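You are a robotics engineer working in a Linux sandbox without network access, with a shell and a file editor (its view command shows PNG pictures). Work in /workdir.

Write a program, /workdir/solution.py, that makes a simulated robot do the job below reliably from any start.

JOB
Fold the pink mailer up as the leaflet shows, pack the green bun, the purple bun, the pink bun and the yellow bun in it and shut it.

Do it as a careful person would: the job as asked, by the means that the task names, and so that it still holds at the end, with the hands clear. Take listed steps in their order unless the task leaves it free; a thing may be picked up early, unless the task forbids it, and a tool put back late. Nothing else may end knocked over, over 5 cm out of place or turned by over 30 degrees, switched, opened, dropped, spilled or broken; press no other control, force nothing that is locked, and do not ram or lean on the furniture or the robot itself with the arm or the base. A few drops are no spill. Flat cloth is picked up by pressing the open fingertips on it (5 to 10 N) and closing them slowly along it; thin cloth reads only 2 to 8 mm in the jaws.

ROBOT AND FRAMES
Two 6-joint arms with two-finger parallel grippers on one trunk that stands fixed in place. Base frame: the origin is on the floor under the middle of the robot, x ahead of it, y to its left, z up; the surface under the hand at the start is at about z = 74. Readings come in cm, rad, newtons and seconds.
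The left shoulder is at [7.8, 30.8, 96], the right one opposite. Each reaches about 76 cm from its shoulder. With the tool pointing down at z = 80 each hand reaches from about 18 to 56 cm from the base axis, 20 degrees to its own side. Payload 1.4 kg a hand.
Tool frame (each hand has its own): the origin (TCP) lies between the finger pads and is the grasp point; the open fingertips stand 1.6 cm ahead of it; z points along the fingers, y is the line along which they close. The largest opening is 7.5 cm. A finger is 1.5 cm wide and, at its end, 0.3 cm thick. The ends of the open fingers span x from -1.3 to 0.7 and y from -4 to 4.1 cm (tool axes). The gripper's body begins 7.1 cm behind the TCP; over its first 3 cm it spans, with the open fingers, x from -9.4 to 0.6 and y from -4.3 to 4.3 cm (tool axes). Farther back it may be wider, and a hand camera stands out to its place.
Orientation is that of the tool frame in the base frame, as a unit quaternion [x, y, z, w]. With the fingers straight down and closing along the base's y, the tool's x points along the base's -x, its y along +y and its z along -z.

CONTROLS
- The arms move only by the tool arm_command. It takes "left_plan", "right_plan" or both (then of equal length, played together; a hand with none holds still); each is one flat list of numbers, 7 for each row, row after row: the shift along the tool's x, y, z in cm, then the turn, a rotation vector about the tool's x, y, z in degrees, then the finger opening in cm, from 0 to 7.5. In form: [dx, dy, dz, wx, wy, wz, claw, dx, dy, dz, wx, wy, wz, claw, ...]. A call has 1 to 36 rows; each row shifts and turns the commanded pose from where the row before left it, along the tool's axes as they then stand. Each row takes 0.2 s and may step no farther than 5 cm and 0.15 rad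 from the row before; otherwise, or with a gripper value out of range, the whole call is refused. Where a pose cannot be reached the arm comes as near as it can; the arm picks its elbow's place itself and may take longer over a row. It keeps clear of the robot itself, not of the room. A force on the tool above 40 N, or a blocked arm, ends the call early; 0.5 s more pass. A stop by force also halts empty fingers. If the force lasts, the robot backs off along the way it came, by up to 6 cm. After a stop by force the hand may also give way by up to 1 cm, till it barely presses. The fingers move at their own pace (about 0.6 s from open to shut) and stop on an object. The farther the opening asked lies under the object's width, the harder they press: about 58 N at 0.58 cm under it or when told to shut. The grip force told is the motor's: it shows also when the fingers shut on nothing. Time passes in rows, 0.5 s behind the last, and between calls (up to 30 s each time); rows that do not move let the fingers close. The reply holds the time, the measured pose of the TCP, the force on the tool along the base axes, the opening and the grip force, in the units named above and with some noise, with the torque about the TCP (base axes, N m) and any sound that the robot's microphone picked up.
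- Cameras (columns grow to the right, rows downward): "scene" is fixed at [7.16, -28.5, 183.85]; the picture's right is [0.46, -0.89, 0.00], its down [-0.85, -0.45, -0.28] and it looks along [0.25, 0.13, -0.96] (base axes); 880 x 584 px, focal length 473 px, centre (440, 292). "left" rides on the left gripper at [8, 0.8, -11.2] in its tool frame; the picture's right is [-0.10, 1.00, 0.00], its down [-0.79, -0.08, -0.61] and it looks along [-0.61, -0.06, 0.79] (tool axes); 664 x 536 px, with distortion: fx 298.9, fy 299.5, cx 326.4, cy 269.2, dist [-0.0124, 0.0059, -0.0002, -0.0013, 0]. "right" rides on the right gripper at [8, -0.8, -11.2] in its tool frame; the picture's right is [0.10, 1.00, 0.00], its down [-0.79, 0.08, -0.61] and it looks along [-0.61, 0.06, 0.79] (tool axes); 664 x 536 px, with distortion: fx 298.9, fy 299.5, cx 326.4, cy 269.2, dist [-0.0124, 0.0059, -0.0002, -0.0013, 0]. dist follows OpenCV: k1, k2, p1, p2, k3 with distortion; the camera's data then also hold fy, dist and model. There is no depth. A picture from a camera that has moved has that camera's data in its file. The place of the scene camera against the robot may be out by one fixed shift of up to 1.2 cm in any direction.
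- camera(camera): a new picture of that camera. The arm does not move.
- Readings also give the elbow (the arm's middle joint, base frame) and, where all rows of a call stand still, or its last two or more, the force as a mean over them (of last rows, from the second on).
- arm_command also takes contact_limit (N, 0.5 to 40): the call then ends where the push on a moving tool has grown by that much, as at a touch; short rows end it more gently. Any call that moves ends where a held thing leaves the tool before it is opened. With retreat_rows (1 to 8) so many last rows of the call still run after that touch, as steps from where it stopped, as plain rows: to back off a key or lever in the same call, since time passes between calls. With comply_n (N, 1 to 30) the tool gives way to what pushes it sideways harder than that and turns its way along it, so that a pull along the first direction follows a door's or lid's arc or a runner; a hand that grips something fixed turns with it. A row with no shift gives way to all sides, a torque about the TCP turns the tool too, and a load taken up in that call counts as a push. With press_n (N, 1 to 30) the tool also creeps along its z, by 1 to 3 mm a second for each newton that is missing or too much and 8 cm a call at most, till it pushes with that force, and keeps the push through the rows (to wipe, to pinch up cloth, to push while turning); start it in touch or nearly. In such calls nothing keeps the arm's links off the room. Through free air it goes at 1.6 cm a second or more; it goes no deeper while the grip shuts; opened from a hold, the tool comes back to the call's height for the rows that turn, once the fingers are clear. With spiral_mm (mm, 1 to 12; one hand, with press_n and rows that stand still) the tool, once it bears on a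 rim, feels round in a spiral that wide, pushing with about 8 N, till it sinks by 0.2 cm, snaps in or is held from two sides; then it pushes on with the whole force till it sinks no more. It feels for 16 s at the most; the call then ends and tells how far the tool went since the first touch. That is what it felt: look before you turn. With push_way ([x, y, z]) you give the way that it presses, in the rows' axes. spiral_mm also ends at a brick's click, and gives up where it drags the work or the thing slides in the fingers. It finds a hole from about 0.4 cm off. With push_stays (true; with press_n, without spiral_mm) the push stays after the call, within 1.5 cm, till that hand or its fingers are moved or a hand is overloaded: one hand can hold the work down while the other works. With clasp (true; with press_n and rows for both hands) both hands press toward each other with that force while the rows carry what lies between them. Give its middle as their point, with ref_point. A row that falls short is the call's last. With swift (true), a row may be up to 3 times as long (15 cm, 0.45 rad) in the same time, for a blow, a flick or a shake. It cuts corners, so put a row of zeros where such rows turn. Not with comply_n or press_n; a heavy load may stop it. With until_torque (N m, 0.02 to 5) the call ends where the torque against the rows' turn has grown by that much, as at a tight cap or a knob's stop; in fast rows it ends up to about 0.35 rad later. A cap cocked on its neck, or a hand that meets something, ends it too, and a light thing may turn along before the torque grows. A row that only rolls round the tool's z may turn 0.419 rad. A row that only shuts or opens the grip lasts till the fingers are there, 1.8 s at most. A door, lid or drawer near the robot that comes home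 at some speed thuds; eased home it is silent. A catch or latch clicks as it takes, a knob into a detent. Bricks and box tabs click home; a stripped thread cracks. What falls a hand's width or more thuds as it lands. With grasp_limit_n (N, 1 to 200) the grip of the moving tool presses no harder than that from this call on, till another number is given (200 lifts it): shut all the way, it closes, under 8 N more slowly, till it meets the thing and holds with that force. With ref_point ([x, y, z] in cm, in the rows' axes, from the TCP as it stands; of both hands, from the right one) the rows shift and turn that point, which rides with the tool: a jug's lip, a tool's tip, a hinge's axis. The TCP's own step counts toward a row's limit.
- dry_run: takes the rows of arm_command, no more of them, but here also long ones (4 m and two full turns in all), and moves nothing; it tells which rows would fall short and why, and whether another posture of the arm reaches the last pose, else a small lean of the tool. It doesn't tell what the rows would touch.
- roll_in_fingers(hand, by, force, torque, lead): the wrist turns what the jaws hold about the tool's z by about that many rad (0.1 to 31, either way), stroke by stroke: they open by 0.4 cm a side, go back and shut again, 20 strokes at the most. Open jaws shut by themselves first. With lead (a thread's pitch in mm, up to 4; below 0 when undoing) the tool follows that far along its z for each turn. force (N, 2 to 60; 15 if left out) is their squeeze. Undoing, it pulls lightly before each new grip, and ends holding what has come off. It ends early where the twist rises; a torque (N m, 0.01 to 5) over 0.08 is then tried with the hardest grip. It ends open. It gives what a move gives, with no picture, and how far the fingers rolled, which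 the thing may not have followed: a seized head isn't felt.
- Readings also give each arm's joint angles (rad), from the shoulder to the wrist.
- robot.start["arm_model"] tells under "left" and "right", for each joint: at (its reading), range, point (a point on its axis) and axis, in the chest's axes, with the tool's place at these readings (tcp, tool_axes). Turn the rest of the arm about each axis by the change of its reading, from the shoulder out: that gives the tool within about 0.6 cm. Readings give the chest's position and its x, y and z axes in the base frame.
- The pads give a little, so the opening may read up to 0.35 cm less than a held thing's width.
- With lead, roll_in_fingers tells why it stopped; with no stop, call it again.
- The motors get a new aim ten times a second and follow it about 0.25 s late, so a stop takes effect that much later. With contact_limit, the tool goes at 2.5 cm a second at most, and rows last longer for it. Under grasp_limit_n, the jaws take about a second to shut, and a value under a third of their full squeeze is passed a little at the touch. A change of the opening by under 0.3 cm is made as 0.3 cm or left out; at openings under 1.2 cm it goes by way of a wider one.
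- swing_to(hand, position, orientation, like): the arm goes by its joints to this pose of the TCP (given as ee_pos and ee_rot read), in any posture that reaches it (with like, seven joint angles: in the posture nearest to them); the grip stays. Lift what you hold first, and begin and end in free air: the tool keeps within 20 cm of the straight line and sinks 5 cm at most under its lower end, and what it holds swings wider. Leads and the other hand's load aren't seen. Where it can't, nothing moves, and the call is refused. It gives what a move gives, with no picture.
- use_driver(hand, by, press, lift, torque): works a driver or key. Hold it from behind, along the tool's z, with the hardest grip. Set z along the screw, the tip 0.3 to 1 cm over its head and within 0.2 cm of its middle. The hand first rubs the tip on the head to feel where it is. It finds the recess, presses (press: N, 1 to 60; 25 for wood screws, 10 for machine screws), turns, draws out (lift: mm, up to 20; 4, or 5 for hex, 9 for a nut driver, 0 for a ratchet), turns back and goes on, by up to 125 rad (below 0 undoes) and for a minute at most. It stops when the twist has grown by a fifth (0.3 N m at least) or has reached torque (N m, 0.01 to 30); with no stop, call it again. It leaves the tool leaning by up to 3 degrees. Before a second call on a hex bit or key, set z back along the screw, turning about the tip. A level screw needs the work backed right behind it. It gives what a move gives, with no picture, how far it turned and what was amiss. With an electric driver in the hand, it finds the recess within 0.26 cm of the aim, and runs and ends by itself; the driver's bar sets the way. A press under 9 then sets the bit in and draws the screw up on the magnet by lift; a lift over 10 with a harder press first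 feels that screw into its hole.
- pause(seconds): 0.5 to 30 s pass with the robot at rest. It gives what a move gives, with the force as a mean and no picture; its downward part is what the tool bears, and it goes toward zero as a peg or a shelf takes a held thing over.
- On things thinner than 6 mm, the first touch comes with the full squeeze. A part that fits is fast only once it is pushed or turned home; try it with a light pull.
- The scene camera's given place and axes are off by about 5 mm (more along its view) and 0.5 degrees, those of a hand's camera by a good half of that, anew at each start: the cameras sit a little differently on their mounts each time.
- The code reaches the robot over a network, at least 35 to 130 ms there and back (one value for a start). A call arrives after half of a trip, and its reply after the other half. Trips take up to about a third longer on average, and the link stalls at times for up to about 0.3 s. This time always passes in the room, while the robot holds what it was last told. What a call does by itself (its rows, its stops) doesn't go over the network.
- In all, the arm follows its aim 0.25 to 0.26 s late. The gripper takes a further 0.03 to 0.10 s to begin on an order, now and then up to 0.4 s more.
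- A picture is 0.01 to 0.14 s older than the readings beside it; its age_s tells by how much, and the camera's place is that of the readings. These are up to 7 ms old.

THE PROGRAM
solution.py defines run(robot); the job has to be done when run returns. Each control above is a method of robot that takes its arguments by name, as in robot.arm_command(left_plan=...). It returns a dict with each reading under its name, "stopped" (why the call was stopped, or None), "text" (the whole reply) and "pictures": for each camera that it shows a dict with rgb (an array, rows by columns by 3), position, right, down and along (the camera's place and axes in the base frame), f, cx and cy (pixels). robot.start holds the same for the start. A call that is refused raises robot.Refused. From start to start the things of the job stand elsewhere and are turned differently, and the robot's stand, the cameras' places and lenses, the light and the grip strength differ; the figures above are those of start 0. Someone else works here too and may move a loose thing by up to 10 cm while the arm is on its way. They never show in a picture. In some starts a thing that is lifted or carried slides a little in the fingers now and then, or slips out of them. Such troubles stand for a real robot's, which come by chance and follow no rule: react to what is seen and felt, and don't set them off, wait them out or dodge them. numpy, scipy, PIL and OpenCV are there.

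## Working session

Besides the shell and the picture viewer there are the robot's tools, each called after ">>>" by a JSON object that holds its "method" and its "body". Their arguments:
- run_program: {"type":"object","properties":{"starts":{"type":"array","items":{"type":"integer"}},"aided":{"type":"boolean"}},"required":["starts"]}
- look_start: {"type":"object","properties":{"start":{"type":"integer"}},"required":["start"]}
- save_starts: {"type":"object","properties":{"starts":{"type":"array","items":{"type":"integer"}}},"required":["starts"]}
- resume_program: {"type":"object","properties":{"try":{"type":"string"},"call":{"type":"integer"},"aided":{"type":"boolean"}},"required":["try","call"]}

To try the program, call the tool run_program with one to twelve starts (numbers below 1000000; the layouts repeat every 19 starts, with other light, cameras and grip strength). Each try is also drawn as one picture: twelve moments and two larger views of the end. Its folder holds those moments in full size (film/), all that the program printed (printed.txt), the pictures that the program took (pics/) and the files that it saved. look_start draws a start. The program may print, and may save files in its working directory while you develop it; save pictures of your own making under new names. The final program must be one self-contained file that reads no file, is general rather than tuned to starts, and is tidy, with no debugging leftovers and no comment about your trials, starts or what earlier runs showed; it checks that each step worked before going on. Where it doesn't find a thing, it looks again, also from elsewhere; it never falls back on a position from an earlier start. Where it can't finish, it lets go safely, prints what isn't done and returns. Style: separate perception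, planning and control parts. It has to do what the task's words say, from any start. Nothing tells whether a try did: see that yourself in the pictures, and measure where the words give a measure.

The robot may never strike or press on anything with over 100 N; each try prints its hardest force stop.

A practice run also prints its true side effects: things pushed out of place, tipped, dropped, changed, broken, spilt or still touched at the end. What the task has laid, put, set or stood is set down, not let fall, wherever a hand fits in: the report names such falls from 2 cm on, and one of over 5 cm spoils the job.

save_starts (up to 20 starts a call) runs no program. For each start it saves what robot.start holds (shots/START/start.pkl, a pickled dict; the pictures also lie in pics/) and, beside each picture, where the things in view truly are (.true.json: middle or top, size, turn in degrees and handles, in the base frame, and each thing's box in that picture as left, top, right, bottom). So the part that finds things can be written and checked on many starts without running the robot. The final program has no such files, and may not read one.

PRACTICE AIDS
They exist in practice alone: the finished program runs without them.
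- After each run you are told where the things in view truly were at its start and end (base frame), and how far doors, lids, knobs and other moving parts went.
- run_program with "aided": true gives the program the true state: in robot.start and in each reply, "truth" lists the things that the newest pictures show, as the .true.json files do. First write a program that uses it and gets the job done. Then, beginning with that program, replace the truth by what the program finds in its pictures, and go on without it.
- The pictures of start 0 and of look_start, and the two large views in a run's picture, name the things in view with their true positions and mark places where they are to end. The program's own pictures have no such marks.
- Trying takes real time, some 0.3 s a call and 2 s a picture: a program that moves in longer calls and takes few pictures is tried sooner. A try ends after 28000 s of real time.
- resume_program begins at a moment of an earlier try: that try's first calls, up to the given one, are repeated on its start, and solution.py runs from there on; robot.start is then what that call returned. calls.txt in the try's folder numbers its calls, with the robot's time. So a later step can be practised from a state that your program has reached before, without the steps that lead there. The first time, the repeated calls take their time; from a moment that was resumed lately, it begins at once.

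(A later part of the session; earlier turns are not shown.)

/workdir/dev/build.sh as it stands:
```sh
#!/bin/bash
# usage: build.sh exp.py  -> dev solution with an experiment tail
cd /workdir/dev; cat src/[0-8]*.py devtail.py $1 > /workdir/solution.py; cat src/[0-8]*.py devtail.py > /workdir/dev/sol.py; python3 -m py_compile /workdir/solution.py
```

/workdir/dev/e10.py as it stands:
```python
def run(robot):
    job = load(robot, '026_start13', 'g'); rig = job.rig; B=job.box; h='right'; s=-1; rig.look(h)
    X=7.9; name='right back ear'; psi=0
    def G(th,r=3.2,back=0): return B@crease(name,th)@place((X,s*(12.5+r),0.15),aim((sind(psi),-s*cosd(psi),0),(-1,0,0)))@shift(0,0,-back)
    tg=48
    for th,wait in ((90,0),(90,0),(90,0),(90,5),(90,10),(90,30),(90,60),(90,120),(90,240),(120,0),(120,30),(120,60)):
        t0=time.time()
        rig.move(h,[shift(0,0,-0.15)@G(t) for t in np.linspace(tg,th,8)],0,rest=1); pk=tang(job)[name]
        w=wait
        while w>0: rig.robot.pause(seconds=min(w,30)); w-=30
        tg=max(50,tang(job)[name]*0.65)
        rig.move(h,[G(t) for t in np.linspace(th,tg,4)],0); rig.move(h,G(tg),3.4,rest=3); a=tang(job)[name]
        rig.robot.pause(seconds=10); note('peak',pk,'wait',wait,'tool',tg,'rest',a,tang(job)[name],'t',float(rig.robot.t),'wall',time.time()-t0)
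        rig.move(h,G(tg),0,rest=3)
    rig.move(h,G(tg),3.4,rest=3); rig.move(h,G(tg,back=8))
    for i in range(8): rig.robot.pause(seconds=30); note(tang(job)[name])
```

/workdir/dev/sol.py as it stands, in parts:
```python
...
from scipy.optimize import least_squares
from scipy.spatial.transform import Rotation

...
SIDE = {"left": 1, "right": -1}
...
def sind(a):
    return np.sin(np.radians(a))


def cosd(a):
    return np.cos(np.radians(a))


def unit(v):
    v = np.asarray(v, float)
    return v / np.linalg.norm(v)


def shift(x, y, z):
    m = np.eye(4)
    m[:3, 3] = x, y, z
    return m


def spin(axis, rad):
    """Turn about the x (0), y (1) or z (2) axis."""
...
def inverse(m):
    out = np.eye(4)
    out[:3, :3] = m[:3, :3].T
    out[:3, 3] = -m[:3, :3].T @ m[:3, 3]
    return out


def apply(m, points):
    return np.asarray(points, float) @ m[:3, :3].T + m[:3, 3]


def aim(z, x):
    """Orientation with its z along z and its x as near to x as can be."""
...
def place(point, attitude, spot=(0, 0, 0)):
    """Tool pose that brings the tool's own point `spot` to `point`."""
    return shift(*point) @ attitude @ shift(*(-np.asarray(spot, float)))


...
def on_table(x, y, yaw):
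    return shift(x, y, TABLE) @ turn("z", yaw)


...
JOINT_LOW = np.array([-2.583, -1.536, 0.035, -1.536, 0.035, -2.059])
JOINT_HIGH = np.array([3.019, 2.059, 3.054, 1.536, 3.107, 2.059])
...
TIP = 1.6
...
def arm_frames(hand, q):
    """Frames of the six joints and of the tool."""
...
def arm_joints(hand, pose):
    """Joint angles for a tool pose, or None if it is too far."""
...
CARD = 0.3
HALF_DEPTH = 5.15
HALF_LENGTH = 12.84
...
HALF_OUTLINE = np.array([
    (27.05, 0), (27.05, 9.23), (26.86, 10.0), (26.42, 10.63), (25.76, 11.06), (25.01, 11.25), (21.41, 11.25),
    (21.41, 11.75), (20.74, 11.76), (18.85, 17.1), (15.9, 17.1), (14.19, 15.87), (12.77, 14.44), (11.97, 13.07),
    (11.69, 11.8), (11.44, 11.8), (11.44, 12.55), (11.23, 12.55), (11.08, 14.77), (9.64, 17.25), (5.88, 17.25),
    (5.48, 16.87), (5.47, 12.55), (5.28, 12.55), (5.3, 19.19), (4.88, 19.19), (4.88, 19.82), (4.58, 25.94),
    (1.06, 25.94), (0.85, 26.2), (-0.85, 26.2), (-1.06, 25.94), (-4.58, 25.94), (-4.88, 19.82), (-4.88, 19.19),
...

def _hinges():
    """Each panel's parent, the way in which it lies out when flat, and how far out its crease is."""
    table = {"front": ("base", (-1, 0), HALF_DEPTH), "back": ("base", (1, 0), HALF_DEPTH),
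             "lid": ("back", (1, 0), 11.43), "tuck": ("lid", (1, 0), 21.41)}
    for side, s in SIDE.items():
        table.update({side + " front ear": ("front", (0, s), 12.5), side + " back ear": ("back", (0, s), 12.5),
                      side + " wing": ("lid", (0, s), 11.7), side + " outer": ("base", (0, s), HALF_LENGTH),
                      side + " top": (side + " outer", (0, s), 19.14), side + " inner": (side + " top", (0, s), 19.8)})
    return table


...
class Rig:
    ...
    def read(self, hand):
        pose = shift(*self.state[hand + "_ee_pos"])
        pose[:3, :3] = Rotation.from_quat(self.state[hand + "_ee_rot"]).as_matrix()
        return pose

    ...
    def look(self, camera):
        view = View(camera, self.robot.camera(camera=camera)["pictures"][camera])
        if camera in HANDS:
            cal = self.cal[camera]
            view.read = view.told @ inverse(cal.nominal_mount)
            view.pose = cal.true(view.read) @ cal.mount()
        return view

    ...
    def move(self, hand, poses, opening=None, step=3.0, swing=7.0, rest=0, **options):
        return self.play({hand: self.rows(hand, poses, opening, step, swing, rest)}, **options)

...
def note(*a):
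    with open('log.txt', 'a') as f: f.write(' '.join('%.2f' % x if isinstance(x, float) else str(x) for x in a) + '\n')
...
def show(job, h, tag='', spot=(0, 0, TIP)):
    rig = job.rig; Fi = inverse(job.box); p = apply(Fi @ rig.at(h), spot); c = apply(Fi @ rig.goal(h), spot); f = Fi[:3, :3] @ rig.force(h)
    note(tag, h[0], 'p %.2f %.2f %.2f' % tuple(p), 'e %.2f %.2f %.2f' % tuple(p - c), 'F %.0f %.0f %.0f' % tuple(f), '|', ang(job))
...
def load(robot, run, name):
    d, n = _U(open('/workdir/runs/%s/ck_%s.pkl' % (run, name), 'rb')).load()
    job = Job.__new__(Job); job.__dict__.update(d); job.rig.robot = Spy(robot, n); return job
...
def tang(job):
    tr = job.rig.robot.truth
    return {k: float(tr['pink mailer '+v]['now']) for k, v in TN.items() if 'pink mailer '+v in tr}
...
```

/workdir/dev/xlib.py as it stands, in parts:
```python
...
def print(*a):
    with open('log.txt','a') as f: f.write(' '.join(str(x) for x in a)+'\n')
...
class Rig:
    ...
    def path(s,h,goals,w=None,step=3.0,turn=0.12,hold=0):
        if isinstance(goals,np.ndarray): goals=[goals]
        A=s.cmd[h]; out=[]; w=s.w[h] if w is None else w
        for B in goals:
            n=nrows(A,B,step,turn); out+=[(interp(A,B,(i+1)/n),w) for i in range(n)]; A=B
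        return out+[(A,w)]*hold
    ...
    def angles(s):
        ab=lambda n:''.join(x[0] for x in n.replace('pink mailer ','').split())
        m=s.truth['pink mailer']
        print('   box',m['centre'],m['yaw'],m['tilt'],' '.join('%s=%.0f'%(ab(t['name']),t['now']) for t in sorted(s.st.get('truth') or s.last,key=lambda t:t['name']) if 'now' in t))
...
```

View /workdir/pics/m.png

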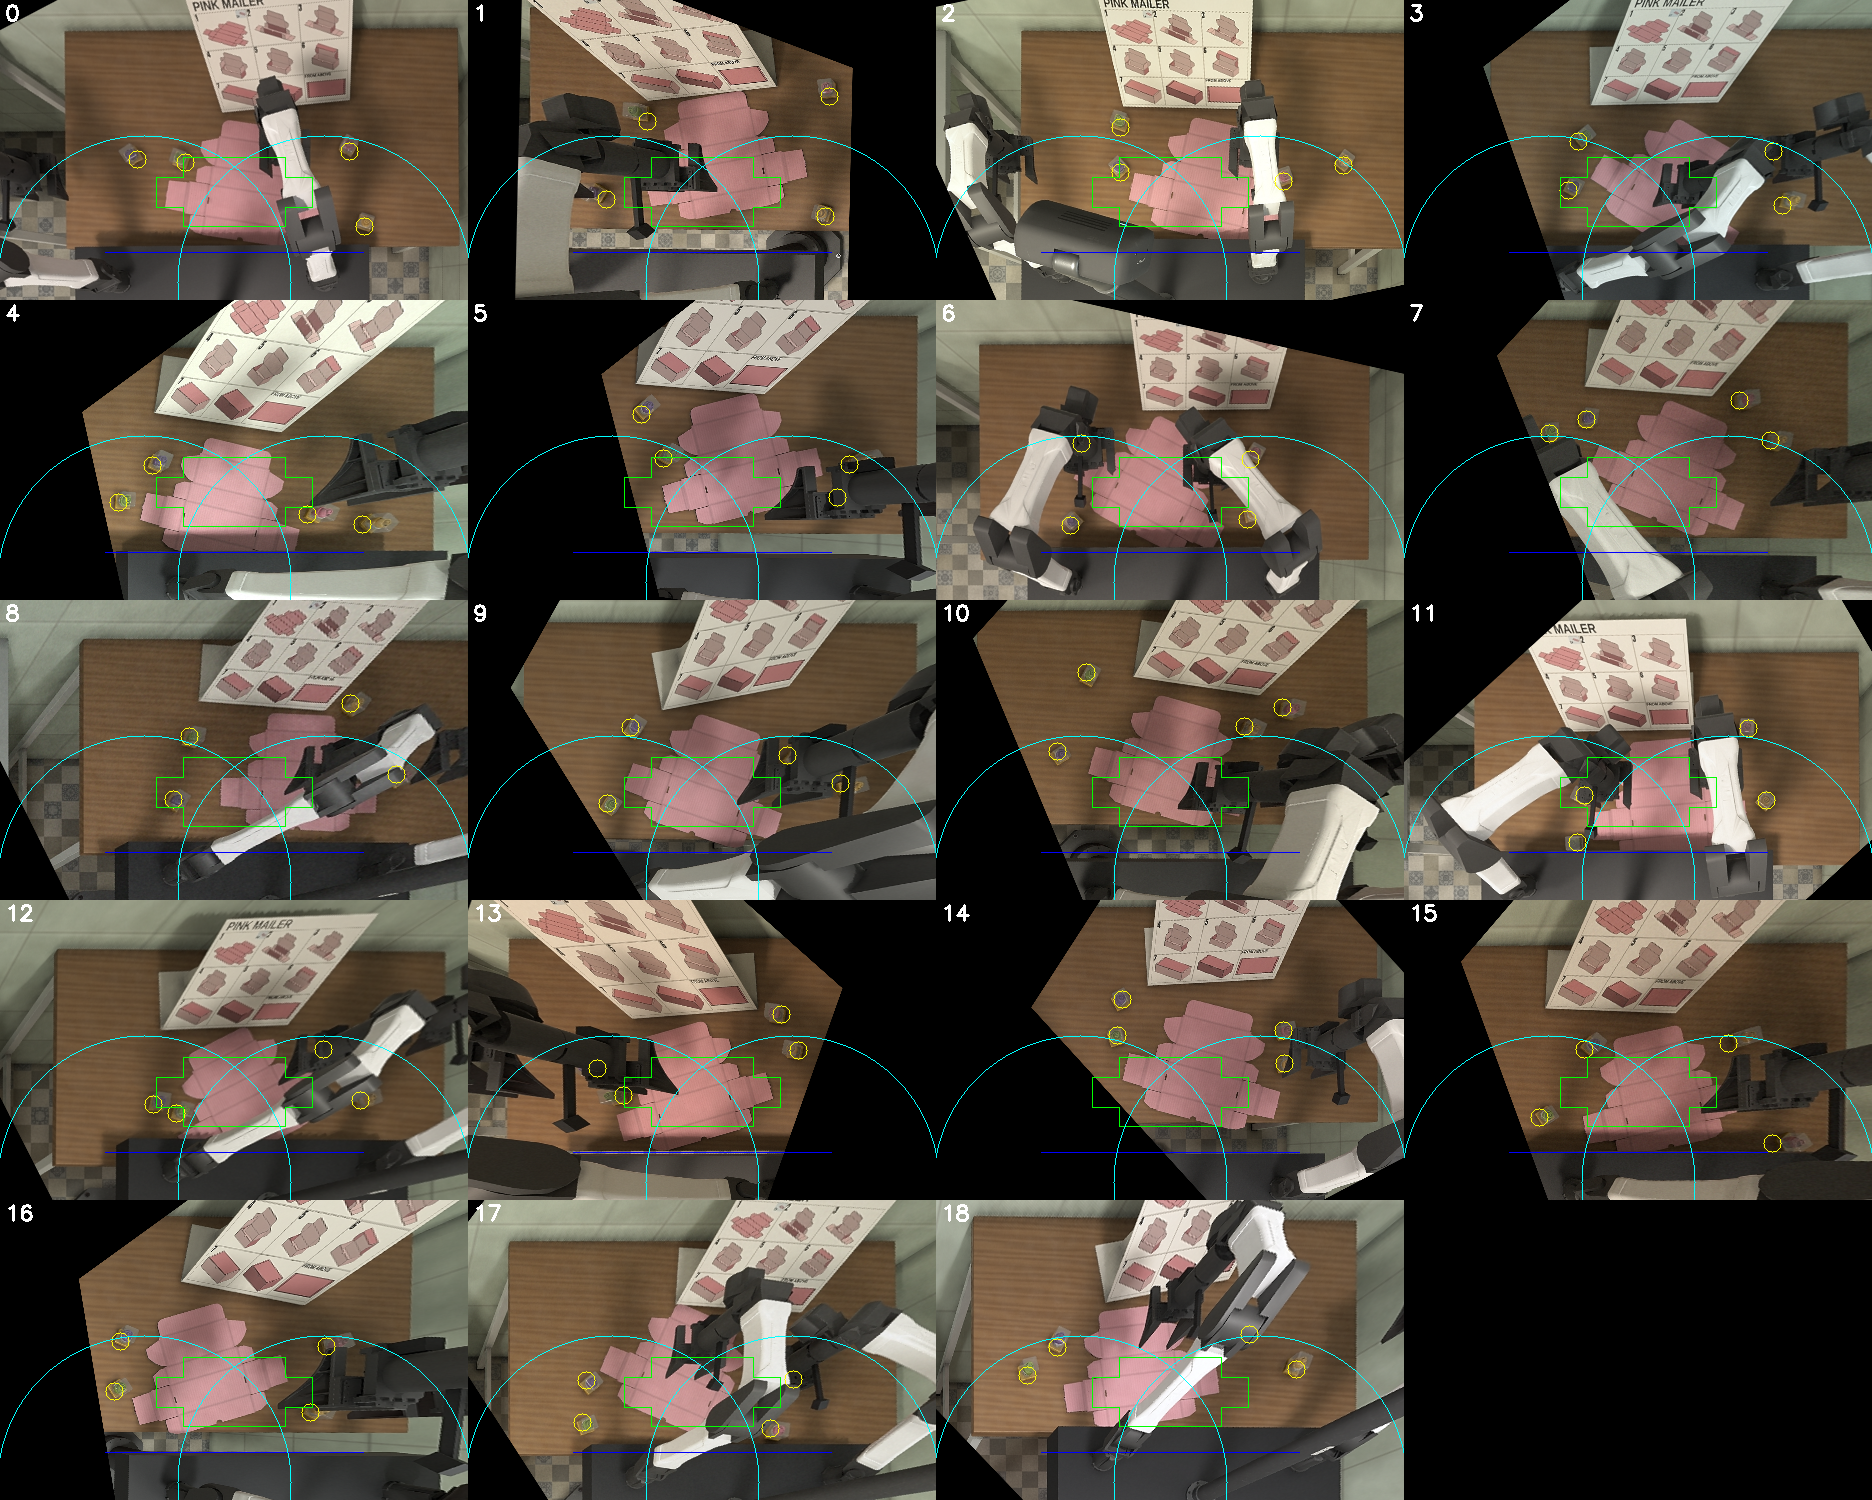

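```bash
cd /workdir; python3 - <<'E'
import re
p='dev/src/20_mailer.py'; s=open(p).read()
s=s[:s.index('def _hinges():')].rstrip()+'''


def _panels():
    """Each panel's outline, and its hinge: parent, the way it lies out when flat, how far out its crease is."""
    def whole(half):
        return np.vstack([half, np.array(half)[::-1] * (1, -1)])

    rim = HALF_OUTLINE
    shapes = {"base": whole([(5.15, HALF_LENGTH), (-5.15, HALF_LENGTH)]),
              "front": whole([(-5.15, 12.5), (-11.42, 12.5), *rim[-5:-1]]),
              "back": whole([(11.43, 12.5), (5.15, 12.5)]),
              "lid": whole([(21.41, 11.7), (11.43, 11.7)]),
              "tuck": whole(rim[1:7])}
    hinges = {"front": ("base", (-1, 0), HALF_DEPTH), "back": ("base", (1, 0), HALF_DEPTH),
              "lid": ("back", (1, 0), 11.43), "tuck": ("lid", (1, 0), 21.41)}
    for side, s in SIDE.items():
        for name, parent, far, shape in (
                ("front ear", "front", 12.5, rim[17:23] * (-1, 1)), ("back ear", "back", 12.5, rim[17:23]),
                ("wing", "lid", 11.7, rim[8:15]),
                ("outer", "base", HALF_LENGTH, [(5.3, HALF_LENGTH), (5.3, 19.14), (-5.3, 19.14), (-5.3, HALF_LENGTH)]),
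                ("top", side + " outer", 19.14, [(4.88, 19.14), (4.88, 19.8), (-4.88, 19.8), (-4.88, 19.14)]),
                ("inner", side + " top", 19.8, rim[26:34])):
            shapes[side + " " + name] = np.array(shape) * (1, s)
            hinges[side + " " + name] = (parent, (0, s), far)
    return shapes, hinges


SHAPES, HINGES = _panels()


def along_rim(polygon, spacing):
    """Evenly spread points on a polygon's sides, with the direction of the side at each."""
    points, ways = [], []
    for a, b in zip(polygon, np.roll(polygon, -1, axis=0)):
        count = max(1, int(round(np.linalg.norm(b - a) / spacing)))
        points += [a + (b - a) * (i + 0.5) / count for i in range(count)]
        ways += [unit(b - a)] * count
    return np.array(points), np.array(ways)


def _dots(polygon):
    low, high = polygon.min(0), polygon.max(0)
    grid = [(x, y) for x in np.arange(low[0] + 0.6, high[0], 1.2) for y in np.arange(low[1] + 0.6, high[1], 1.2)
            if cv2.pointPolygonTest(polygon.astype(np.float32), (x, y), False) > 0]
    flat = np.vstack([polygon, along_rim(polygon, 0.7)[0], np.reshape(grid, (-1, 2))])
    return np.c_[flat, np.full(len(flat), CARD / 2)]


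DOTS = {name: _dots(polygon) for name, polygon in SHAPES.items()}


def crease(name, angle):
    """How a panel is moved against its parent when it is folded by this angle."""
    _, (x, y), far = HINGES[name]
    centre = np.array([x * far, y * far, CARD / 2])
    m = spin(0, np.radians(y * angle)) if y else spin(1, np.radians(-x * angle))
    m[:3, 3] = centre - m[:3, :3] @ centre
    return m


class Mailer:
    """Where the mailer stands and how far each crease is folded."""

    def __init__(self, pose, angles=None):
        self.pose = pose
        self.angles = dict(dict.fromkeys(HINGES, 0.0), **(angles or {}))
        self._frames = {"base": pose}

    def folded(self, changes):
        return Mailer(self.pose, dict(self.angles, **changes))

    def moved(self, pose):
        return Mailer(pose, self.angles)

    def frame(self, name):
        """Takes a panel's points from the flat blank to the base frame."""
        if name not in self._frames:
            self._frames[name] = self.frame(HINGES[name][0]) @ crease(name, self.angles[name])
        return self._frames[name]

    def dots(self, without=()):
        """Points all over the card."""
        return np.vstack([apply(self.frame(name), DOTS[name]) for name in SHAPES if name not in without])
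'''
open(p,'w').write(s)
p='dev/src/00_geometry.py'; s=open(p).read()
s=s.replace('from scipy.spatial.transform','from scipy.spatial import ConvexHull\nfrom scipy.spatial.transform'); open(p,'w').write(s)
E
cat > dev/src/35_room.py <<'E'
# ======================================================================== planning: what is in the way

class Solid:
    """A union of convex parts, each given by its corners."""

    def __init__(self, parts):
        planes = [np.unique(ConvexHull(p).equations.round(5), axis=0) for p in parts]
        self.starts = np.cumsum([0] + [len(p) for p in planes[:-1]])
        self.planes = np.vstack(planes)
        self.corners = np.vstack(parts)

    def distance(self, points):
        """Distance of each point, below 0 inside (a little too small beyond the edges)."""
        heights = self.planes[:, :3] @ points.T + self.planes[:, 3:]
        return np.maximum.reduceat(heights, self.starts, axis=0).min(0)


def block(xs, ys, zs):
    return np.array([(x, y, z) for x in xs for y in ys for z in zs], float)


def _finger():
    """One finger in the tool's frame with its pad at y = 0, from slices (z, least x, thickness)."""
    slices = [(TIP, -1.3, 0.3), (-1.3, -3.6, 0.95), (-3.0, -6.0, 1.7), (-4.2, -9.2, 2.6), (-6.6, -9.9, 2.6)]
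    rings = [block((x, 0.65), (0, thick), [z]) for z, x, thick in slices]
    return Solid([np.vstack(pair) for pair in zip(rings, rings[1:])])


FINGER = _finger()
PALM = Solid([block((-9.4, 0.6), (-4.3, 4.3), (-7.1, -9.0)), block((-7.6, -1.2), (-3.2, 3.2), (-9.0, -20.0)),
              block((-9.5, -7.6), (-2, 2), (-9.0, -10.5)), block((-1.2, 8.0), (-1.2, 1.2), (-11.2, -12.6)),
              block((6.8, 9.8), (-2.0, 2.0), (-10.2, -13.4))])
PLATE = Solid([block((-12, 16.2), (-43.5, 43.5), (79, 86.3)), block((2, 8), (-3, 3), (86, 190))])
PAD = 0.17


def hand_corners(width):
    finger = FINGER.corners + (0, width / 2 + PAD, 0)
    return np.vstack([PALM.corners, finger, finger * (1, -1, 1)])


def arm_balls(hand, q):
    """Centres and radii of balls that cover the arm behind the hand."""
    f = arm_frames(hand, q)
    chains = [(f[1], (0, 0, 0), (0, 0, 26.4), 4.8, 5), (f[2], (-6, 0, 0), (-6, 0, 24.5), 4.2, 7),
              (f[3], (-2, 0, 7.4), (-8, 0, 7.4), 4.0, 3)]
    centres = np.vstack([apply(frame, np.linspace(a, b, n)) for frame, a, b, _, n in chains])
    return centres, np.concatenate([[radius] * n for *_, radius, n in chains])


def hand_balls(pose, width):
    """Rough cover of the hand, for keeping the two hands apart."""
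    y = width / 2 + 1
    balls = np.array([(-0.5, s * (y - 0.6), 0.3, 1.6) for s in (1, -1)] + [(-2, s * y, -2.5, 2.8) for s in (1, -1)]
                     + [(x, s * max(y, 2), -6, 3.3) for s in (1, -1) for x in (-1.7, -7.3)]
                     + [(-4.4, 0, z, 4.0) for z in (-10, -13.5, -17)] + [(3, 0, -11.8, 2.0), (8.2, 0, -11.8, 2.6)])
    return apply(pose, balls[:, :3]), balls[:, 3]


def gap_to_points(pose, width, points, fingers=True):
    """Least distance from the hand to any of the points; card between the pads doesn't count."""
    local = apply(inverse(pose), points)
    local = local[(np.abs(local - (0, 0, -9)) < (13, 10, 14)).all(1)]
    if not len(local):
        return 3.0
    gap = PALM.distance(local).min()
    local[:, 1] = np.abs(local[:, 1]) - width / 2 - PAD
    local = local[(local[:, 1] > (0.25 if width < 1 else -3)) | (local[:, 2] < -6.6)]
    return min(gap, FINGER.distance(local).min()) if fingers and len(local) else gap


def gap_to_balls(centres, radii, points):
    square = (centres ** 2).sum(1)[:, None] + (points ** 2).sum(1) - 2 * centres @ points.T
    return float((np.sqrt(np.maximum(square.min(1), 0)) - radii).min())
E
dev/build.sh e10.py; cat > dev/ex1.py <<'E'
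import sys; sys.path.insert(0,'/workdir/dev')
from sol import *
def grasp(m,name,pt,ang,flip):
    """ang: direction of tool z in the flat frame (deg from +X)"""
    z=np.array([cosd(ang),sind(ang),0]); x=np.cross((0,0,flip),z)
    return m.frame(name)@place((pt[0],pt[1],0.15),aim(z,x))
def ev(h,m,pose,w=0.0,without=()):
    q=arm_joints(h,pose)
    if q is None: return dict(j=-99,jn=9,card=0,arm=0,tab=0,plate=0)
    mj=np.degrees(np.minimum(q-JOINT_LOW,JOINT_HIGH-q)); d=m.dots(without); c,r=arm_balls(h,q); hc=apply(pose,hand_corners(w))
    loc=apply(inverse(pose),d); loc=d[loc[:,2]<-0.5]
    up=hand_corners(w)[:,2]<0
    return dict(j=mj.min(),jn=mj.argmin()+1,card=gap_to_points(pose,w,loc),arm=gap_to_balls(c,r,d),tab=min(hc[up,2].min(),(c[:,2]-r).min())-74.3,plate=min(PLATE.distance(hc).min(),(PLATE.distance(c[5:])-r[5:]).min()))
def worst(es):
    o={k:min(e[k] for e in es) for k in es[0]}; o['jn']=min(es,key=lambda e:e['j'])['jn']; return o
def score(o): return min(o['j']/10,o['card']+0.5,o['arm'],o['tab'],o['plate']/2)
def fmt(o): return 'j%d %.0f card %.1f arm %.1f tab %.1f plate %.1f'%(o['jn'],o['j'],o['card'],o['arm'],o['tab'],o['plate'])
if __name__=='__main__':
  import itertools
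  t0=time.time()
  print('back wall by right back ear')
  for bx,by,yaw in [(25,0,0),(30,0,0),(36,0,0),(36,10,0),(36,-10,0),(30,10,0),(30,-10,0),(36,0,20),(36,0,-20)]:
    for rng in ((85,140),(0,85)):
      res=[]
      for psi,flip,X,Y in itertools.product(range(0,70,8),(1,-1),(8,9,9.6),(14.6,15.4)):
        es=[]
        for th in np.linspace(*rng,4):
            m=Mailer(on_table(bx,by,yaw),{'back':th,'right back ear':0 if rng[0] else 45*(1-th/85)})
            es.append(ev('right',m,grasp(m,'right back ear',(X,-Y),90+psi,flip)))
        o=worst(es); res.append((score(o),psi,flip,X,Y,fmt(o)))
      print((bx,by,yaw),rng,'%.1f'%max(res)[0],max(res)[1:])
  print(time.time()-t0)
E
python3 dev/ex1.py
```

```text
back wall by right back ear
(25, 0, 0) (85, 140) -0.8 (64, 1, 9.6, 14.6, 'j4 -7 card -0.9 arm 2.2 tab 2.4 plate -1.6')
(25, 0, 0) (0, 85) -0.7 (24, 1, 9.6, 15.4, 'j5 22 card -1.0 arm 7.7 tab -0.7 plate 8.6')
(30, 0, 0) (85, 140) -0.4 (64, 1, 9.6, 14.6, 'j4 3 card -0.9 arm 2.4 tab 2.4 plate -0.5')
(30, 0, 0) (0, 85) -0.7 (24, 1, 9.6, 15.4, 'j4 17 card -1.0 arm 7.7 tab -0.7 plate 13.6')
(36, 0, 0) (85, 140) 0.4 (64, -1, 9.6, 15.4, 'j4 12 card -0.1 arm 6.3 tab 0.4 plate 1.6')
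(36, 0, 0) (0, 85) -1.3 (24, 1, 9, 15.4, 'j4 -10 card -1.0 arm 7.5 tab -1.3 plate 15.7')
(36, 10, 0) (85, 140) 0.4 (64, -1, 9.6, 15.4, 'j6 4 card -0.1 arm 5.9 tab 0.4 plate 2.2')
(36, 10, 0) (0, 85) -2.3 (24, 1, 8, 15.4, 'j4 4 card -1.0 arm 6.8 tab -2.3 plate 14.7')
(36, -10, 0) (85, 140) 0.4 (64, -1, 9.6, 15.4, 'j3 19 card -0.1 arm 6.7 tab 0.4 plate 2.6')
(36, -10, 0) (0, 85) -2.3 (24, 1, 8, 15.4, 'j4 -14 card -1.0 arm 7.5 tab -2.3 plate 16.3')
(30, 10, 0) (85, 140) -0.4 (48, 1, 9.6, 14.6, 'j4 3 card -0.9 arm 4.3 tab 1.8 plate -0.1')
(30, 10, 0) (0, 85) -0.7 (24, 1, 9.6, 15.4, 'j4 26 card -1.0 arm 7.5 tab -0.7 plate 11.2')
(30, -10, 0) (85, 140) 0.1 (64, -1, 9.6, 15.4, 'j3 7 card -0.1 arm 6.8 tab 0.4 plate 0.1')
(30, -10, 0) (0, 85) -0.7 (24, 1, 9.6, 15.4, 'j6 -6 card -1.0 arm 7.9 tab -0.7 plate 13.6')
(36, 0, 20) (85, 140) 0.4 (64, -1, 9.6, 15.4, 'j4 27 card -0.1 arm 6.7 tab 0.4 plate 11.8')
(36, 0, 20) (0, 85) -5.4 (16, -1, 9.6, 14.6, 'j6 -35 card -1.0 arm 3.4 tab -5.4 plate 15.9')
(36, 0, -20) (85, 140) -0.4 (64, 1, 9.6, 14.6, 'j3 14 card -0.9 arm 1.4 tab 2.4 plate -0.0')
(36, 0, -20) (0, 85) -0.7 (24, 1, 9.6, 15.4, 'j3 26 card -1.0 arm 7.5 tab -0.7 plate 7.4')
5.428767204284668
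```

```bash
cd /workdir; cat > dev/ex2.py <<'E'
from ex1 import *
import itertools
def onback(x,y,yaw,th,ph):
    return Mailer(on_table(x,y,yaw)@inverse(crease('back',th)),{'back':th,'front':ph})
def best(tag,h,gen,params,top=1):
    res=[]
    for p in params:
        o=worst([ev(h,m,pose,w) for m,pose,w in gen(*p)]); res.append((score(o),p,fmt(o)))
    res.sort(key=lambda r:-r[0])
    for r in res[:top]: print(tag,'%.1f'%r[0],r[1],r[2])
if __name__=='__main__':
  h='right'
  for bx,by,yaw in [(24,0,0),(28,0,0),(32,0,0),(28,-8,0),(28,8,0)]:
    def gen(psi,flip,X):
        for th,a in ((0,48),(30,40),(60,30),(92,25)):
            m=Mailer(on_table(bx,by,yaw),{'back':th,'right back ear':a}); yield m,grasp(m,'right back ear',(X,-15.7),90+psi,flip),0
    best('M1 %s'%((bx,by,yaw),),h,gen,itertools.product(range(-20,50,10),(1,-1),(8,9)))
  for bx,by,yaw in [(24,0,0),(28,0,0),(32,0,0),(28,-8,0),(28,8,0),(28,0,15),(28,0,-15),(28,0,-30),(28,10,-15)]:
    def gen(psi,flip,Y):
        for th,ph in ((53,10),(90,15),(120,10),(145,-5)):
            m=onback(bx,by,yaw,th,ph); yield m,grasp(m,'front',(-9,Y),psi,flip),0
    best('M2b %s'%((bx,by,yaw),),h,gen,itertools.product(range(0,70,10),(1,-1),(-12,-8,0,8)),2)
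  for bx,by,yaw in [(32,0,0),(36,0,0),(36,-8,0),(36,8,0),(36,0,15),(36,0,-15),(36,0,-30),(36,10,-15)]:
    def gen(psi,flip,Y):
        for ph in (65,100,125,140):
            m=Mailer(on_table(bx,by,yaw),{'back':84 if ph<125 else 74,'front':ph}); yield m,grasp(m,'front',(-9,Y),psi,flip),0
    best('M2f %s'%((bx,by,yaw),),h,gen,itertools.product(range(0,70,10),(1,-1),(-14,-12,-8,0,8)),2)
E
cd dev; python3 ex2.py
```

```text
M1 (24, 0, 0) -0.5 (30, 1, 9) j3 1 card -1.0 arm 6.9 tab -0.3 plate 2.3
M1 (28, 0, 0) -0.5 (30, 1, 9) j3 10 card -1.0 arm 6.9 tab -0.3 plate 4.5
M1 (32, 0, 0) -0.5 (30, 1, 9) j4 -0 card -1.0 arm 6.9 tab -0.3 plate 4.6
M1 (28, -8, 0) -0.5 (30, 1, 9) j4 7 card -1.0 arm 7.2 tab -0.3 plate 5.1
M1 (28, 8, 0) -0.5 (30, 1, 9) j3 15 card -1.0 arm 6.9 tab -0.3 plate 3.5
M2b (24, 0, 0) -0.4 (60, 1, -12) j3 -4 card -0.2 arm 5.6 tab 1.2 plate 0.7
M2b (24, 0, 0) -0.4 (60, -1, -8) j3 -4 card 0.6 arm 8.0 tab 4.5 plate 0.3
M2b (28, 0, 0) -0.1 (60, 1, -12) j4 -1 card -0.2 arm 5.6 tab 1.2 plate 2.9
M2b (28, 0, 0) -0.4 (60, 1, -8) j6 4 card -0.9 arm 4.5 tab 2.0 plate 2.9
M2b (32, 0, 0) -0.6 (60, 1, -8) j4 -6 card -0.9 arm 4.5 tab 1.9 plate 4.6
M2b (32, 0, 0) -1.4 (60, 1, -12) j4 -14 card -0.2 arm 5.6 tab 1.2 plate 5.6
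M2b (28, -8, 0) -0.4 (60, -1, 8) j4 13 card -0.9 arm 7.0 tab 4.5 plate 3.4
M2b (28, -8, 0) -0.8 (60, 1, -8) j4 -8 card -0.9 arm 4.5 tab 0.7 plate 2.9
M2b (28, 8, 0) 1.1 (60, -1, -8) j4 13 card 0.6 arm 8.3 tab 4.5 plate 3.4
M2b (28, 8, 0) 0.1 (60, -1, -12) j4 1 card 0.8 arm 10.0 tab 4.5 plate 3.4
M2b (28, 0, 15) -9.9 (0, 1, -12) j9 -99 card 0.0 arm 0.0 tab 0.0 plate 0.0
M2b (28, 0, 15) -9.9 (0, 1, -8) j9 -99 card 0.0 arm 0.0 tab 0.0 plate 0.0
M2b (28, 0, -15) 0.3 (40, -1, -8) j4 3 card 2.2 arm 10.0 tab 7.7 plate 1.0
M2b (28, 0, -15) 0.3 (40, -1, 0) j4 5 card -0.2 arm 10.1 tab 7.7 plate 2.1
M2b (28, 0, -30) 1.1 (30, -1, 8) j4 11 card 1.2 arm 11.1 tab 7.9 plate 2.2
M2b (28, 0, -30) 0.8 (30, -1, 0) j4 20 card 1.5 arm 11.0 tab 7.9 plate 1.7
M2b (28, 10, -15) 0.4 (40, -1, -8) j4 18 card 2.2 arm 10.3 tab 7.7 plate 0.8
M2b (28, 10, -15) 0.3 (50, -1, -8) j5 22 card 1.4 arm 9.5 tab 6.1 plate 0.5
M2f (32, 0, 0) -0.3 (50, -1, -14) j3 -2 card -0.8 arm 2.0 tab 0.2 plate 0.2
M2f (32, 0, 0) -0.5 (20, 1, -12) j6 -1 card -1.0 arm -0.3 tab 0.7 plate 1.2
M2f (36, 0, 0) -0.3 (50, -1, -14) j3 7 card -0.8 arm 2.1 tab 0.2 plate 3.6
M2f (36, 0, 0) -0.5 (20, 1, -12) j6 5 card -1.0 arm -0.2 tab 0.7 plate 4.6
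M2f (36, -8, 0) -0.3 (50, -1, -14) j4 2 card -0.8 arm 3.1 tab 0.2 plate 3.6
M2f (36, -8, 0) -0.5 (20, 1, -12) j4 4 card -1.0 arm 0.8 tab 0.7 plate 4.7
M2f (36, 8, 0) -0.3 (50, -1, -14) j3 14 card -0.8 arm 1.1 tab 0.2 plate 3.6
M2f (36, 8, 0) -0.6 (30, 1, -12) j6 -6 card -1.1 arm 0.9 tab -0.4 plate 4.1
M2f (36, 0, 15) -1.0 (30, 1, -12) j4 -10 card -1.1 arm 3.3 tab -0.4 plate 7.4
M2f (36, 0, 15) -1.1 (30, 1, -8) j4 -8 card -1.0 arm -1.1 tab -0.4 plate 6.2
M2f (36, 0, -15) -0.3 (50, -1, -14) j3 -2 card -0.8 arm 0.9 tab 0.2 plate 1.2
M2f (36, 0, -15) -0.8 (50, -1, -12) j3 2 card -1.3 arm -0.8 tab 0.2 plate 1.3
M2f (36, 0, -30) -0.8 (50, -1, -12) j3 7 card -1.3 arm -0.6 tab 0.2 plate -1.0
M2f (36, 0, -30) -0.8 (50, -1, -14) j3 2 card -0.8 arm 0.9 tab 0.2 plate -1.6
M2f (36, 10, -15) -0.3 (50, -1, -14) j3 16 card -0.8 arm 1.0 tab 0.2 plate 1.2
M2f (36, 10, -15) -0.8 (50, -1, -12) j3 20 card -1.3 arm -0.4 tab 0.2 plate 1.3
```

```bash
cd /workdir; cat > dev/ex3.py <<'E'
from ex2 import *
def detail(h,m,pose,w=0):
    out=[]
    c,r=arm_balls(h,arm_joints(h,pose))
    for n in SHAPES:
        d=apply(m.frame(n),DOTS[n]); loc=apply(inverse(pose),d)
        if (loc[:,2]<-0.5).any():
            gs=[gap_to_points(pose,w,p[None]) for p in d[loc[:,2]<-0.5]]; i=np.argmin(gs)
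            if gs[i]<0.7: out.append('%s %.1f@%s'%(n,gs[i],loc[loc[:,2]<-0.5][i].round(0)))
        if gap_to_balls(c,r,d)<0.5: out.append('arm-%s %.1f'%(n,gap_to_balls(c,r,d)))
    return out
def lidpush(h,m,pose):
    for b in range(84,50,-2):
        mm=m.folded({'back':b}); d=np.vstack([apply(mm.frame(n),DOTS[n]) for n in ('back','lid','tuck','right wing','right back ear')])
        c,r=arm_balls(h,arm_joints(h,pose))
        if gap_to_points(pose,0,d)>0 and gap_to_balls(c,r,d)>0: return 84-b
    return 99
if __name__=='__main__':
  h='right'
  for psi,flip,Y in itertools.product((20,30,40,50,60,70),(1,-1),(-8,-12,-15)):
    s=''
    for ph in (65,130,140):
        m=Mailer(on_table(36,6,0),{'back':84,'front':ph}); p=grasp(m,'front',(-9.4,Y),psi,flip); e=ev(h,m,p)
        if e['j']<-50: s+=' | none'; continue
        s+=' | j%d %3.0f tab %.1f pl %.1f push %d'%(e['jn'],e['j'],e['tab'],e['plate'],lidpush(h,m,p))
    print(psi,'camup' if p[2,0]>0 else 'camdn',Y,s)
E
cd dev; python3 ex3.py
```

```text
20 camup -8  | j6 -13 tab 3.2 pl 4.1 push 0 | j6   3 tab 1.9 pl 15.8 push 99 | j4   5 tab 1.0 pl 16.1 push 99
20 camup -12  | j6  -7 tab 3.2 pl 4.2 push 0 | j6   9 tab 1.9 pl 15.8 push 99 | j4   6 tab 1.0 pl 16.1 push 24
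20 camup -15  | j6  -2 tab 3.2 pl 4.3 push 0 | j6  13 tab 1.9 pl 15.8 push 10 | j4   6 tab 1.0 pl 16.1 push 24
20 camdn -8  | j3  40 tab 4.1 pl 4.0 push 0 | j4  10 tab 3.2 pl 15.9 push 99 | j4 -14 tab 2.4 pl 13.1 push 99
20 camdn -12  | j3  32 tab 4.1 pl 4.0 push 0 | j4  12 tab 3.2 pl 15.9 push 99 | j4  -7 tab 2.4 pl 15.8 push 99
20 camdn -15  | j3  26 tab 4.1 pl 4.0 push 0 | j4  13 tab 3.2 pl 15.9 push 99 | j4  -4 tab 2.4 pl 16.3 push 99
30 camup -8  | j6  -9 tab 1.7 pl 4.2 push 0 | j6   3 tab 0.6 pl 14.6 push 99 | j6   7 tab -0.2 pl 15.4 push 99
30 camup -12  | j6  -3 tab 1.7 pl 4.2 push 0 | j6   9 tab 0.6 pl 14.6 push 10 | j6  13 tab -0.2 pl 15.4 push 24
30 camup -15  | j6   3 tab 1.7 pl 4.2 push 0 | j6  14 tab 0.6 pl 14.6 push 12 | j4  13 tab -0.2 pl 15.4 push 0
30 camdn -8  | j3  32 tab 4.0 pl 3.7 push 0 | j4  22 tab 3.0 pl 15.9 push 99 | j4   3 tab 2.2 pl 15.3 push 99
30 camdn -12  | j3  24 tab 4.0 pl 3.7 push 0 | j4  21 tab 3.0 pl 15.9 push 99 | j4   4 tab 2.2 pl 16.3 push 99
30 camdn -15  | j3  19 tab 4.0 pl 3.7 push 0 | j4  20 tab 3.0 pl 15.9 push 99 | j4   3 tab 2.2 pl 16.3 push 99
40 camup -8  | j6  -7 tab 0.1 pl 1.9 push 0 | j6   0 tab -0.7 pl 13.5 push 99 | j6   4 tab -1.3 pl 14.1 push 24
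40 camup -12  | j6   0 tab 0.1 pl 2.1 push 0 | j6   9 tab -0.7 pl 13.5 push 12 | j6  12 tab -1.3 pl 14.1 push 24
40 camup -15  | j6   7 tab 0.1 pl 2.4 push 0 | j6  15 tab -0.7 pl 13.5 push 10 | j6  17 tab -1.3 pl 14.1 push 0
40 camdn -8  | j3  25 tab 3.8 pl 3.2 push 0 | j5  35 tab 2.8 pl 16.0 push 99 | j4  17 tab 2.0 pl 16.3 push 99
40 camdn -12  | j3  18 tab 3.8 pl 3.3 push 0 | j4  31 tab 2.8 pl 16.0 push 99 | j4  14 tab 2.0 pl 16.3 push 99
40 camdn -15  | j3  13 tab 3.8 pl 3.4 push 0 | j4  28 tab 2.8 pl 16.0 push 16 | j4  11 tab 2.0 pl 16.3 push 28
50 camup -8  | j6  -6 tab -1.4 pl 0.9 push 0 | j6  -5 tab -2.0 pl 12.4 push 12 | j6  -1 tab -2.4 pl 12.8 push 24
50 camup -12  | j6   2 tab -1.4 pl 0.9 push 0 | j6   7 tab -2.0 pl 12.4 push 10 | j6  10 tab -2.4 pl 12.8 push 22
50 camup -15  | j6   9 tab -1.4 pl 1.1 push 0 | j6  15 tab -2.0 pl 12.4 push 8 | j6  17 tab -2.4 pl 12.8 push 0
50 camdn -8  | j3  20 tab 2.0 pl 3.5 push 0 | j5  28 tab 1.1 pl 15.2 push 99 | j5  24 tab 0.4 pl 15.9 push 99
50 camdn -12  | j3  14 tab 2.0 pl 3.5 push 0 | j5  28 tab 1.1 pl 15.2 push 99 | j4  25 tab 0.4 pl 15.9 push 99
50 camdn -15  | j3  10 tab 2.0 pl 3.5 push 0 | j5  29 tab 1.1 pl 15.2 push 16 | j4  20 tab 0.4 pl 15.9 push 30
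60 camup -8  | j6  -7 tab -2.8 pl 1.6 push 0 | j6 -17 tab -3.2 pl 11.1 push 8 | j6 -14 tab -3.7 pl 11.6 push 22
60 camup -12  | j6   1 tab -2.8 pl 1.6 push 0 | j6   1 tab -3.2 pl 11.1 push 8 | j6   4 tab -3.7 pl 11.6 push 20
60 camup -15  | j6  10 tab -2.8 pl 2.1 push 0 | j6  13 tab -3.2 pl 11.1 push 0 | j6  16 tab -3.7 pl 11.6 push 0
60 camdn -8  | j3  17 tab -0.2 pl 2.4 push 0 | j5  21 tab -0.8 pl 13.7 push 99 | j5  17 tab -1.1 pl 14.0 push 99
60 camdn -12  | j3  12 tab -0.2 pl 2.7 push 0 | j5  21 tab -0.8 pl 13.7 push 12 | j5  18 tab -1.1 pl 14.0 push 28
60 camdn -15  | j3   9 tab -0.2 pl 3.1 push 0 | j5  21 tab -0.8 pl 13.7 push 12 | j5  19 tab -1.1 pl 14.0 push 20
70 camup -8  | j6 -11 tab -4.0 pl 2.2 push 0 | j6 -41 tab -4.6 pl 10.0 push 8 | j6 -45 tab -4.8 pl 10.2 push 20
70 camup -12  | j6  -3 tab -4.0 pl 2.3 push 0 | j6 -15 tab -4.6 pl 10.0 push 0 | j6 -13 tab -4.8 pl 10.2 push 0
70 camup -15  | j6   7 tab -4.0 pl 2.9 push 0 | j6   6 tab -4.6 pl 10.0 push 0 | j6   9 tab -4.8 pl 10.2 push 0
70 camdn -8  | j4   1 tab -2.3 pl -0.5 push 0 | j5  16 tab -2.6 pl 12.2 push 24 | j5  12 tab -2.6 pl 12.2 push 99
70 camdn -12  | j4   1 tab -2.3 pl -0.0 push 0 | j5  13 tab -2.6 pl 12.2 push 14 | j5  11 tab -2.6 pl 12.2 push 18
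70 camdn -15  | j4   5 tab -2.3 pl 0.6 push 0 | j5  13 tab -2.6 pl 12.2 push 2 | j5  12 tab -2.6 pl 12.2 push 0
```

```bash
cd /workdir; cat > dev/e10.py <<'E'
def run(robot):
    job = load(robot, '026_start13', 'g'); rig = job.rig; B=job.box; h='right'; s=-1; rig.look(h)
    X=7.9; name='right back ear'; psi=0
    def G(th,r=3.2,back=0): return B@crease(name,th)@place((X,s*(12.5+r),0.15),aim((sind(psi),-s*cosd(psi),0),(-1,0,0)))@shift(0,0,-back)
    last=48
    for th,wait in ((122,8),(58,0),(58,8),(50,0),(50,8),(40,0),(40,8),(34,8),(100,8),(122,8)):
        rig.move(h,[shift(0,0,-0.1)@G(t) for t in np.linspace(last,th,6)],0,rest=1); pk=tang(job)[name]
        if wait: rig.robot.pause(seconds=wait)
        show(job,h,'at')
        last=68 if th>45 else 62
        rig.move(h,[G(t) for t in np.linspace(th,last,4)],0); rig.move(h,G(last),3.4,rest=3)
        note('peak',pk,'wait',wait,'rest',tang(job)[name],'t',float(rig.robot.t))
        rig.move(h,G(last),0,rest=2)
E
dev/build.sh e10.py
```

```text
(no output)
```

>>> {"method": "resume_program", "body": {"try": "026_start13", "call": 49, "aided": true}}

```text
start 13: the program ran to its end; ended at 193 s after 48 calls; force stops 0; side effects: bun mailer right back ear is still touched; picture: runs/028_start13/film.png
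truly, at the start (base frame, cm): pink mailer middle [31.5, 1.4, 74.1], turned -74.0 degrees; green bun middle [34.7, 26.3, 76.0], turned -165.0 degrees; pink mailer inside top [31.9, 1.5, 74.3], turned -74.0 degrees; purple bun middle [43.8, 34.7, 76.0], turned -28.0 degrees; pink bun middle [61.8, -26.4, 76.0], turned -8.0 degrees; yellow bun middle [49.9, -32.2, 76.0], turned -12.0 degrees; pink mailer right outer wall middle [35.9, -14.0, 74.1], turned to -0.0 degrees (shut 90.0, open 0.0); pink mailer right front ear middle [27.7, -15.1, 74.1], turned to -0.0 degrees (shut 90.0, open 0.0); pink mailer right wall top middle [36.9, -17.4, 74.1], turned to -0.0 degrees (shut 90.0, open 0.0); pink mailer right back ear middle [43.4, -10.6, 74.1], turned to 0.0 degrees (shut 90.0, open 0.0); pink mailer right inner wall middle [37.8, -20.6, 74.1], turned to -0.0 degrees (shut 90.0, open 0.0); pink mailer front wall middle [23.6, -0.9, 74.1], turned to 0.0 degrees (shut 90.0, open 0.0); pink mailer left outer wall middle [27.1, 16.7, 74.1], turned to -0.0 degrees (shut 90.0, open 0.0); pink mailer left back ear middle [35.3, 17.8, 74.1], turned to 0.0 degrees (shut 90.0, open 0.0); pink mailer left wall top middle [26.2, 20.1, 74.1], turned to -0.0 degrees (shut 90.0, open 0.0); pink mailer back wall middle [39.5, 3.6, 74.1], turned to -0.0 degrees (shut 90.0, open 0.0)
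truly, at the end (base frame, cm): pink mailer middle [31.7, 1.3, 74.1], turned -74.0 degrees; green bun middle [34.7, 26.3, 76.0], turned -165.0 degrees; pink mailer inside top [32.1, 1.4, 74.3], turned -74.0 degrees; purple bun middle [43.8, 34.7, 76.0], turned -28.0 degrees; pink bun middle [61.8, -26.4, 76.0], turned -8.0 degrees; yellow bun middle [49.9, -32.2, 76.0], turned -12.0 degrees; pink mailer right back ear middle [43.2, -9.3, 76.3], turned to 68.1 degrees (shut 90.0, open 0.0); pink mailer right outer wall middle [36.1, -14.1, 74.2], turned to 0.0 degrees (shut 90.0, open 0.0); pink mailer right lid wing middle [51.3, -7.7, 74.2], turned to 0.2 degrees (shut 90.0, open 0.0); pink mailer right wall top middle [37.0, -17.5, 74.2], turned to -0.0 degrees (shut 90.0, open 0.0); pink mailer right inner wall middle [38.0, -20.7, 74.2], turned to -0.0 degrees (shut 90.0, open 0.0); pink mailer back wall middle [39.7, 3.6, 74.2], turned to 0.0 degrees (shut 90.0, open 0.0); pink mailer right front ear middle [27.9, -15.2, 74.2], turned to 0.0 degrees (shut 90.0, open 0.0); pink mailer lid middle [47.5, 5.8, 74.2], turned to 0.2 degrees (shut 90.0, open 0.0); pink mailer front wall middle [23.7, -1.0, 74.2], turned to 0.0 degrees (shut 90.0, open 0.0); pink mailer tuck flap middle [55.0, 7.9, 74.2], turned to -0.0 degrees (shut 90.0, open 0.0)
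truly, parts that move: pink mailer right outer wall turns from 90 (shut) to 0 (open) degrees: -0 at the start, -0 to -0 on the way, 0 at the end; pink mailer right front ear turns from 90 (shut) to 0 (open) degrees: -0 at the start, -0 to -0 on the way, 0 at the end; pink mailer right wall top turns from 90 (shut) to 0 (open) degrees: -0 at the start, -0 to -0 on the way, -0 at the end; pink mailer right back ear turns from 90 (shut) to 0 (open) degrees: 0 at the start, 0 to 121.8 on the way, 68.1 at the end; pink mailer right inner wall turns from 90 (shut) to 0 (open) degrees: -0 at the start, -0 to -0 on the way, -0 at the end; pink mailer front wall turns from 90 (shut) to 0 (open) degrees: 0 at the start, 0 to 0 on the way, 0 at the end; pink mailer left outer wall turns from 90 (shut) to 0 (open) degrees: -0 at the start, -0 to -0 on the way, -0 at the end; pink mailer left back ear turns from 90 (shut) to 0 (open) degrees: 0 at the start, 0 to 0 on the way, 0 at the end
```

```bash
cd /workdir; d=$(ls -d runs/* | tail -1); echo $d; cat $d/log.txt
```

```text
runs/028_start13
at r p 7.90 -11.53 1.71 e -0.00 0.12 0.30 F -3 -0 4 | (31.4 1.5 17) rbe=121.8
peak 121.70 wait 8 rest 68.00 t 75.90
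at r p 7.95 -13.24 1.62 e 0.05 0.10 0.21 F 3 -1 3 | (31.5 1.5 16) rbe=57.8
peak 57.80 wait 0 rest 67.20 t 82.30
at r p 8.00 -13.26 1.63 e 0.10 0.09 0.23 F -1 0 1 | (31.5 1.5 16) rbe=58.2
peak 58.30 wait 8 rest 67.60 t 97.60
at r p 8.00 -13.49 1.53 e 0.10 0.04 0.25 F 0 -0 2 | (31.5 1.5 16) rbe=50.3
peak 50.30 wait 0 rest 67.10 t 104.40
at r p 7.97 -13.42 1.50 e 0.07 0.11 0.23 F -3 -0 2 | (31.5 1.6 16) rbe=49.6
peak 49.70 wait 8 rest 66.90 t 119.80
at r p 7.92 -13.60 1.30 e 0.02 0.13 0.22 F 1 -0 2 | (31.4 1.7 16) rbe=39.7
peak 39.70 wait 0 rest 60.50 t 126.80
at r p 7.92 -13.68 1.22 e 0.02 0.04 0.14 F -2 1 0 | (31.6 1.5 16) rbe=40.0
peak 40.00 wait 8 rest 61.30 t 142.40
at r p 7.93 -13.72 1.17 e 0.03 0.10 0.22 F -2 1 1 | (31.4 1.6 16) rbe=33.8
peak 33.90 wait 8 rest 60.50 t 158.00
at r p 8.02 -12.17 1.66 e 0.11 0.05 0.03 F -2 -0 -1 | (31.6 1.4 16) rbe=99.6
peak 99.50 wait 8 rest 66.40 t 174.60
at r p 8.01 -11.65 1.38 e 0.11 -0.00 -0.03 F 2 0 1 | (31.7 1.5 16) rbe=121.5
peak 121.40 wait 8 rest 68.20 t 191.90
```

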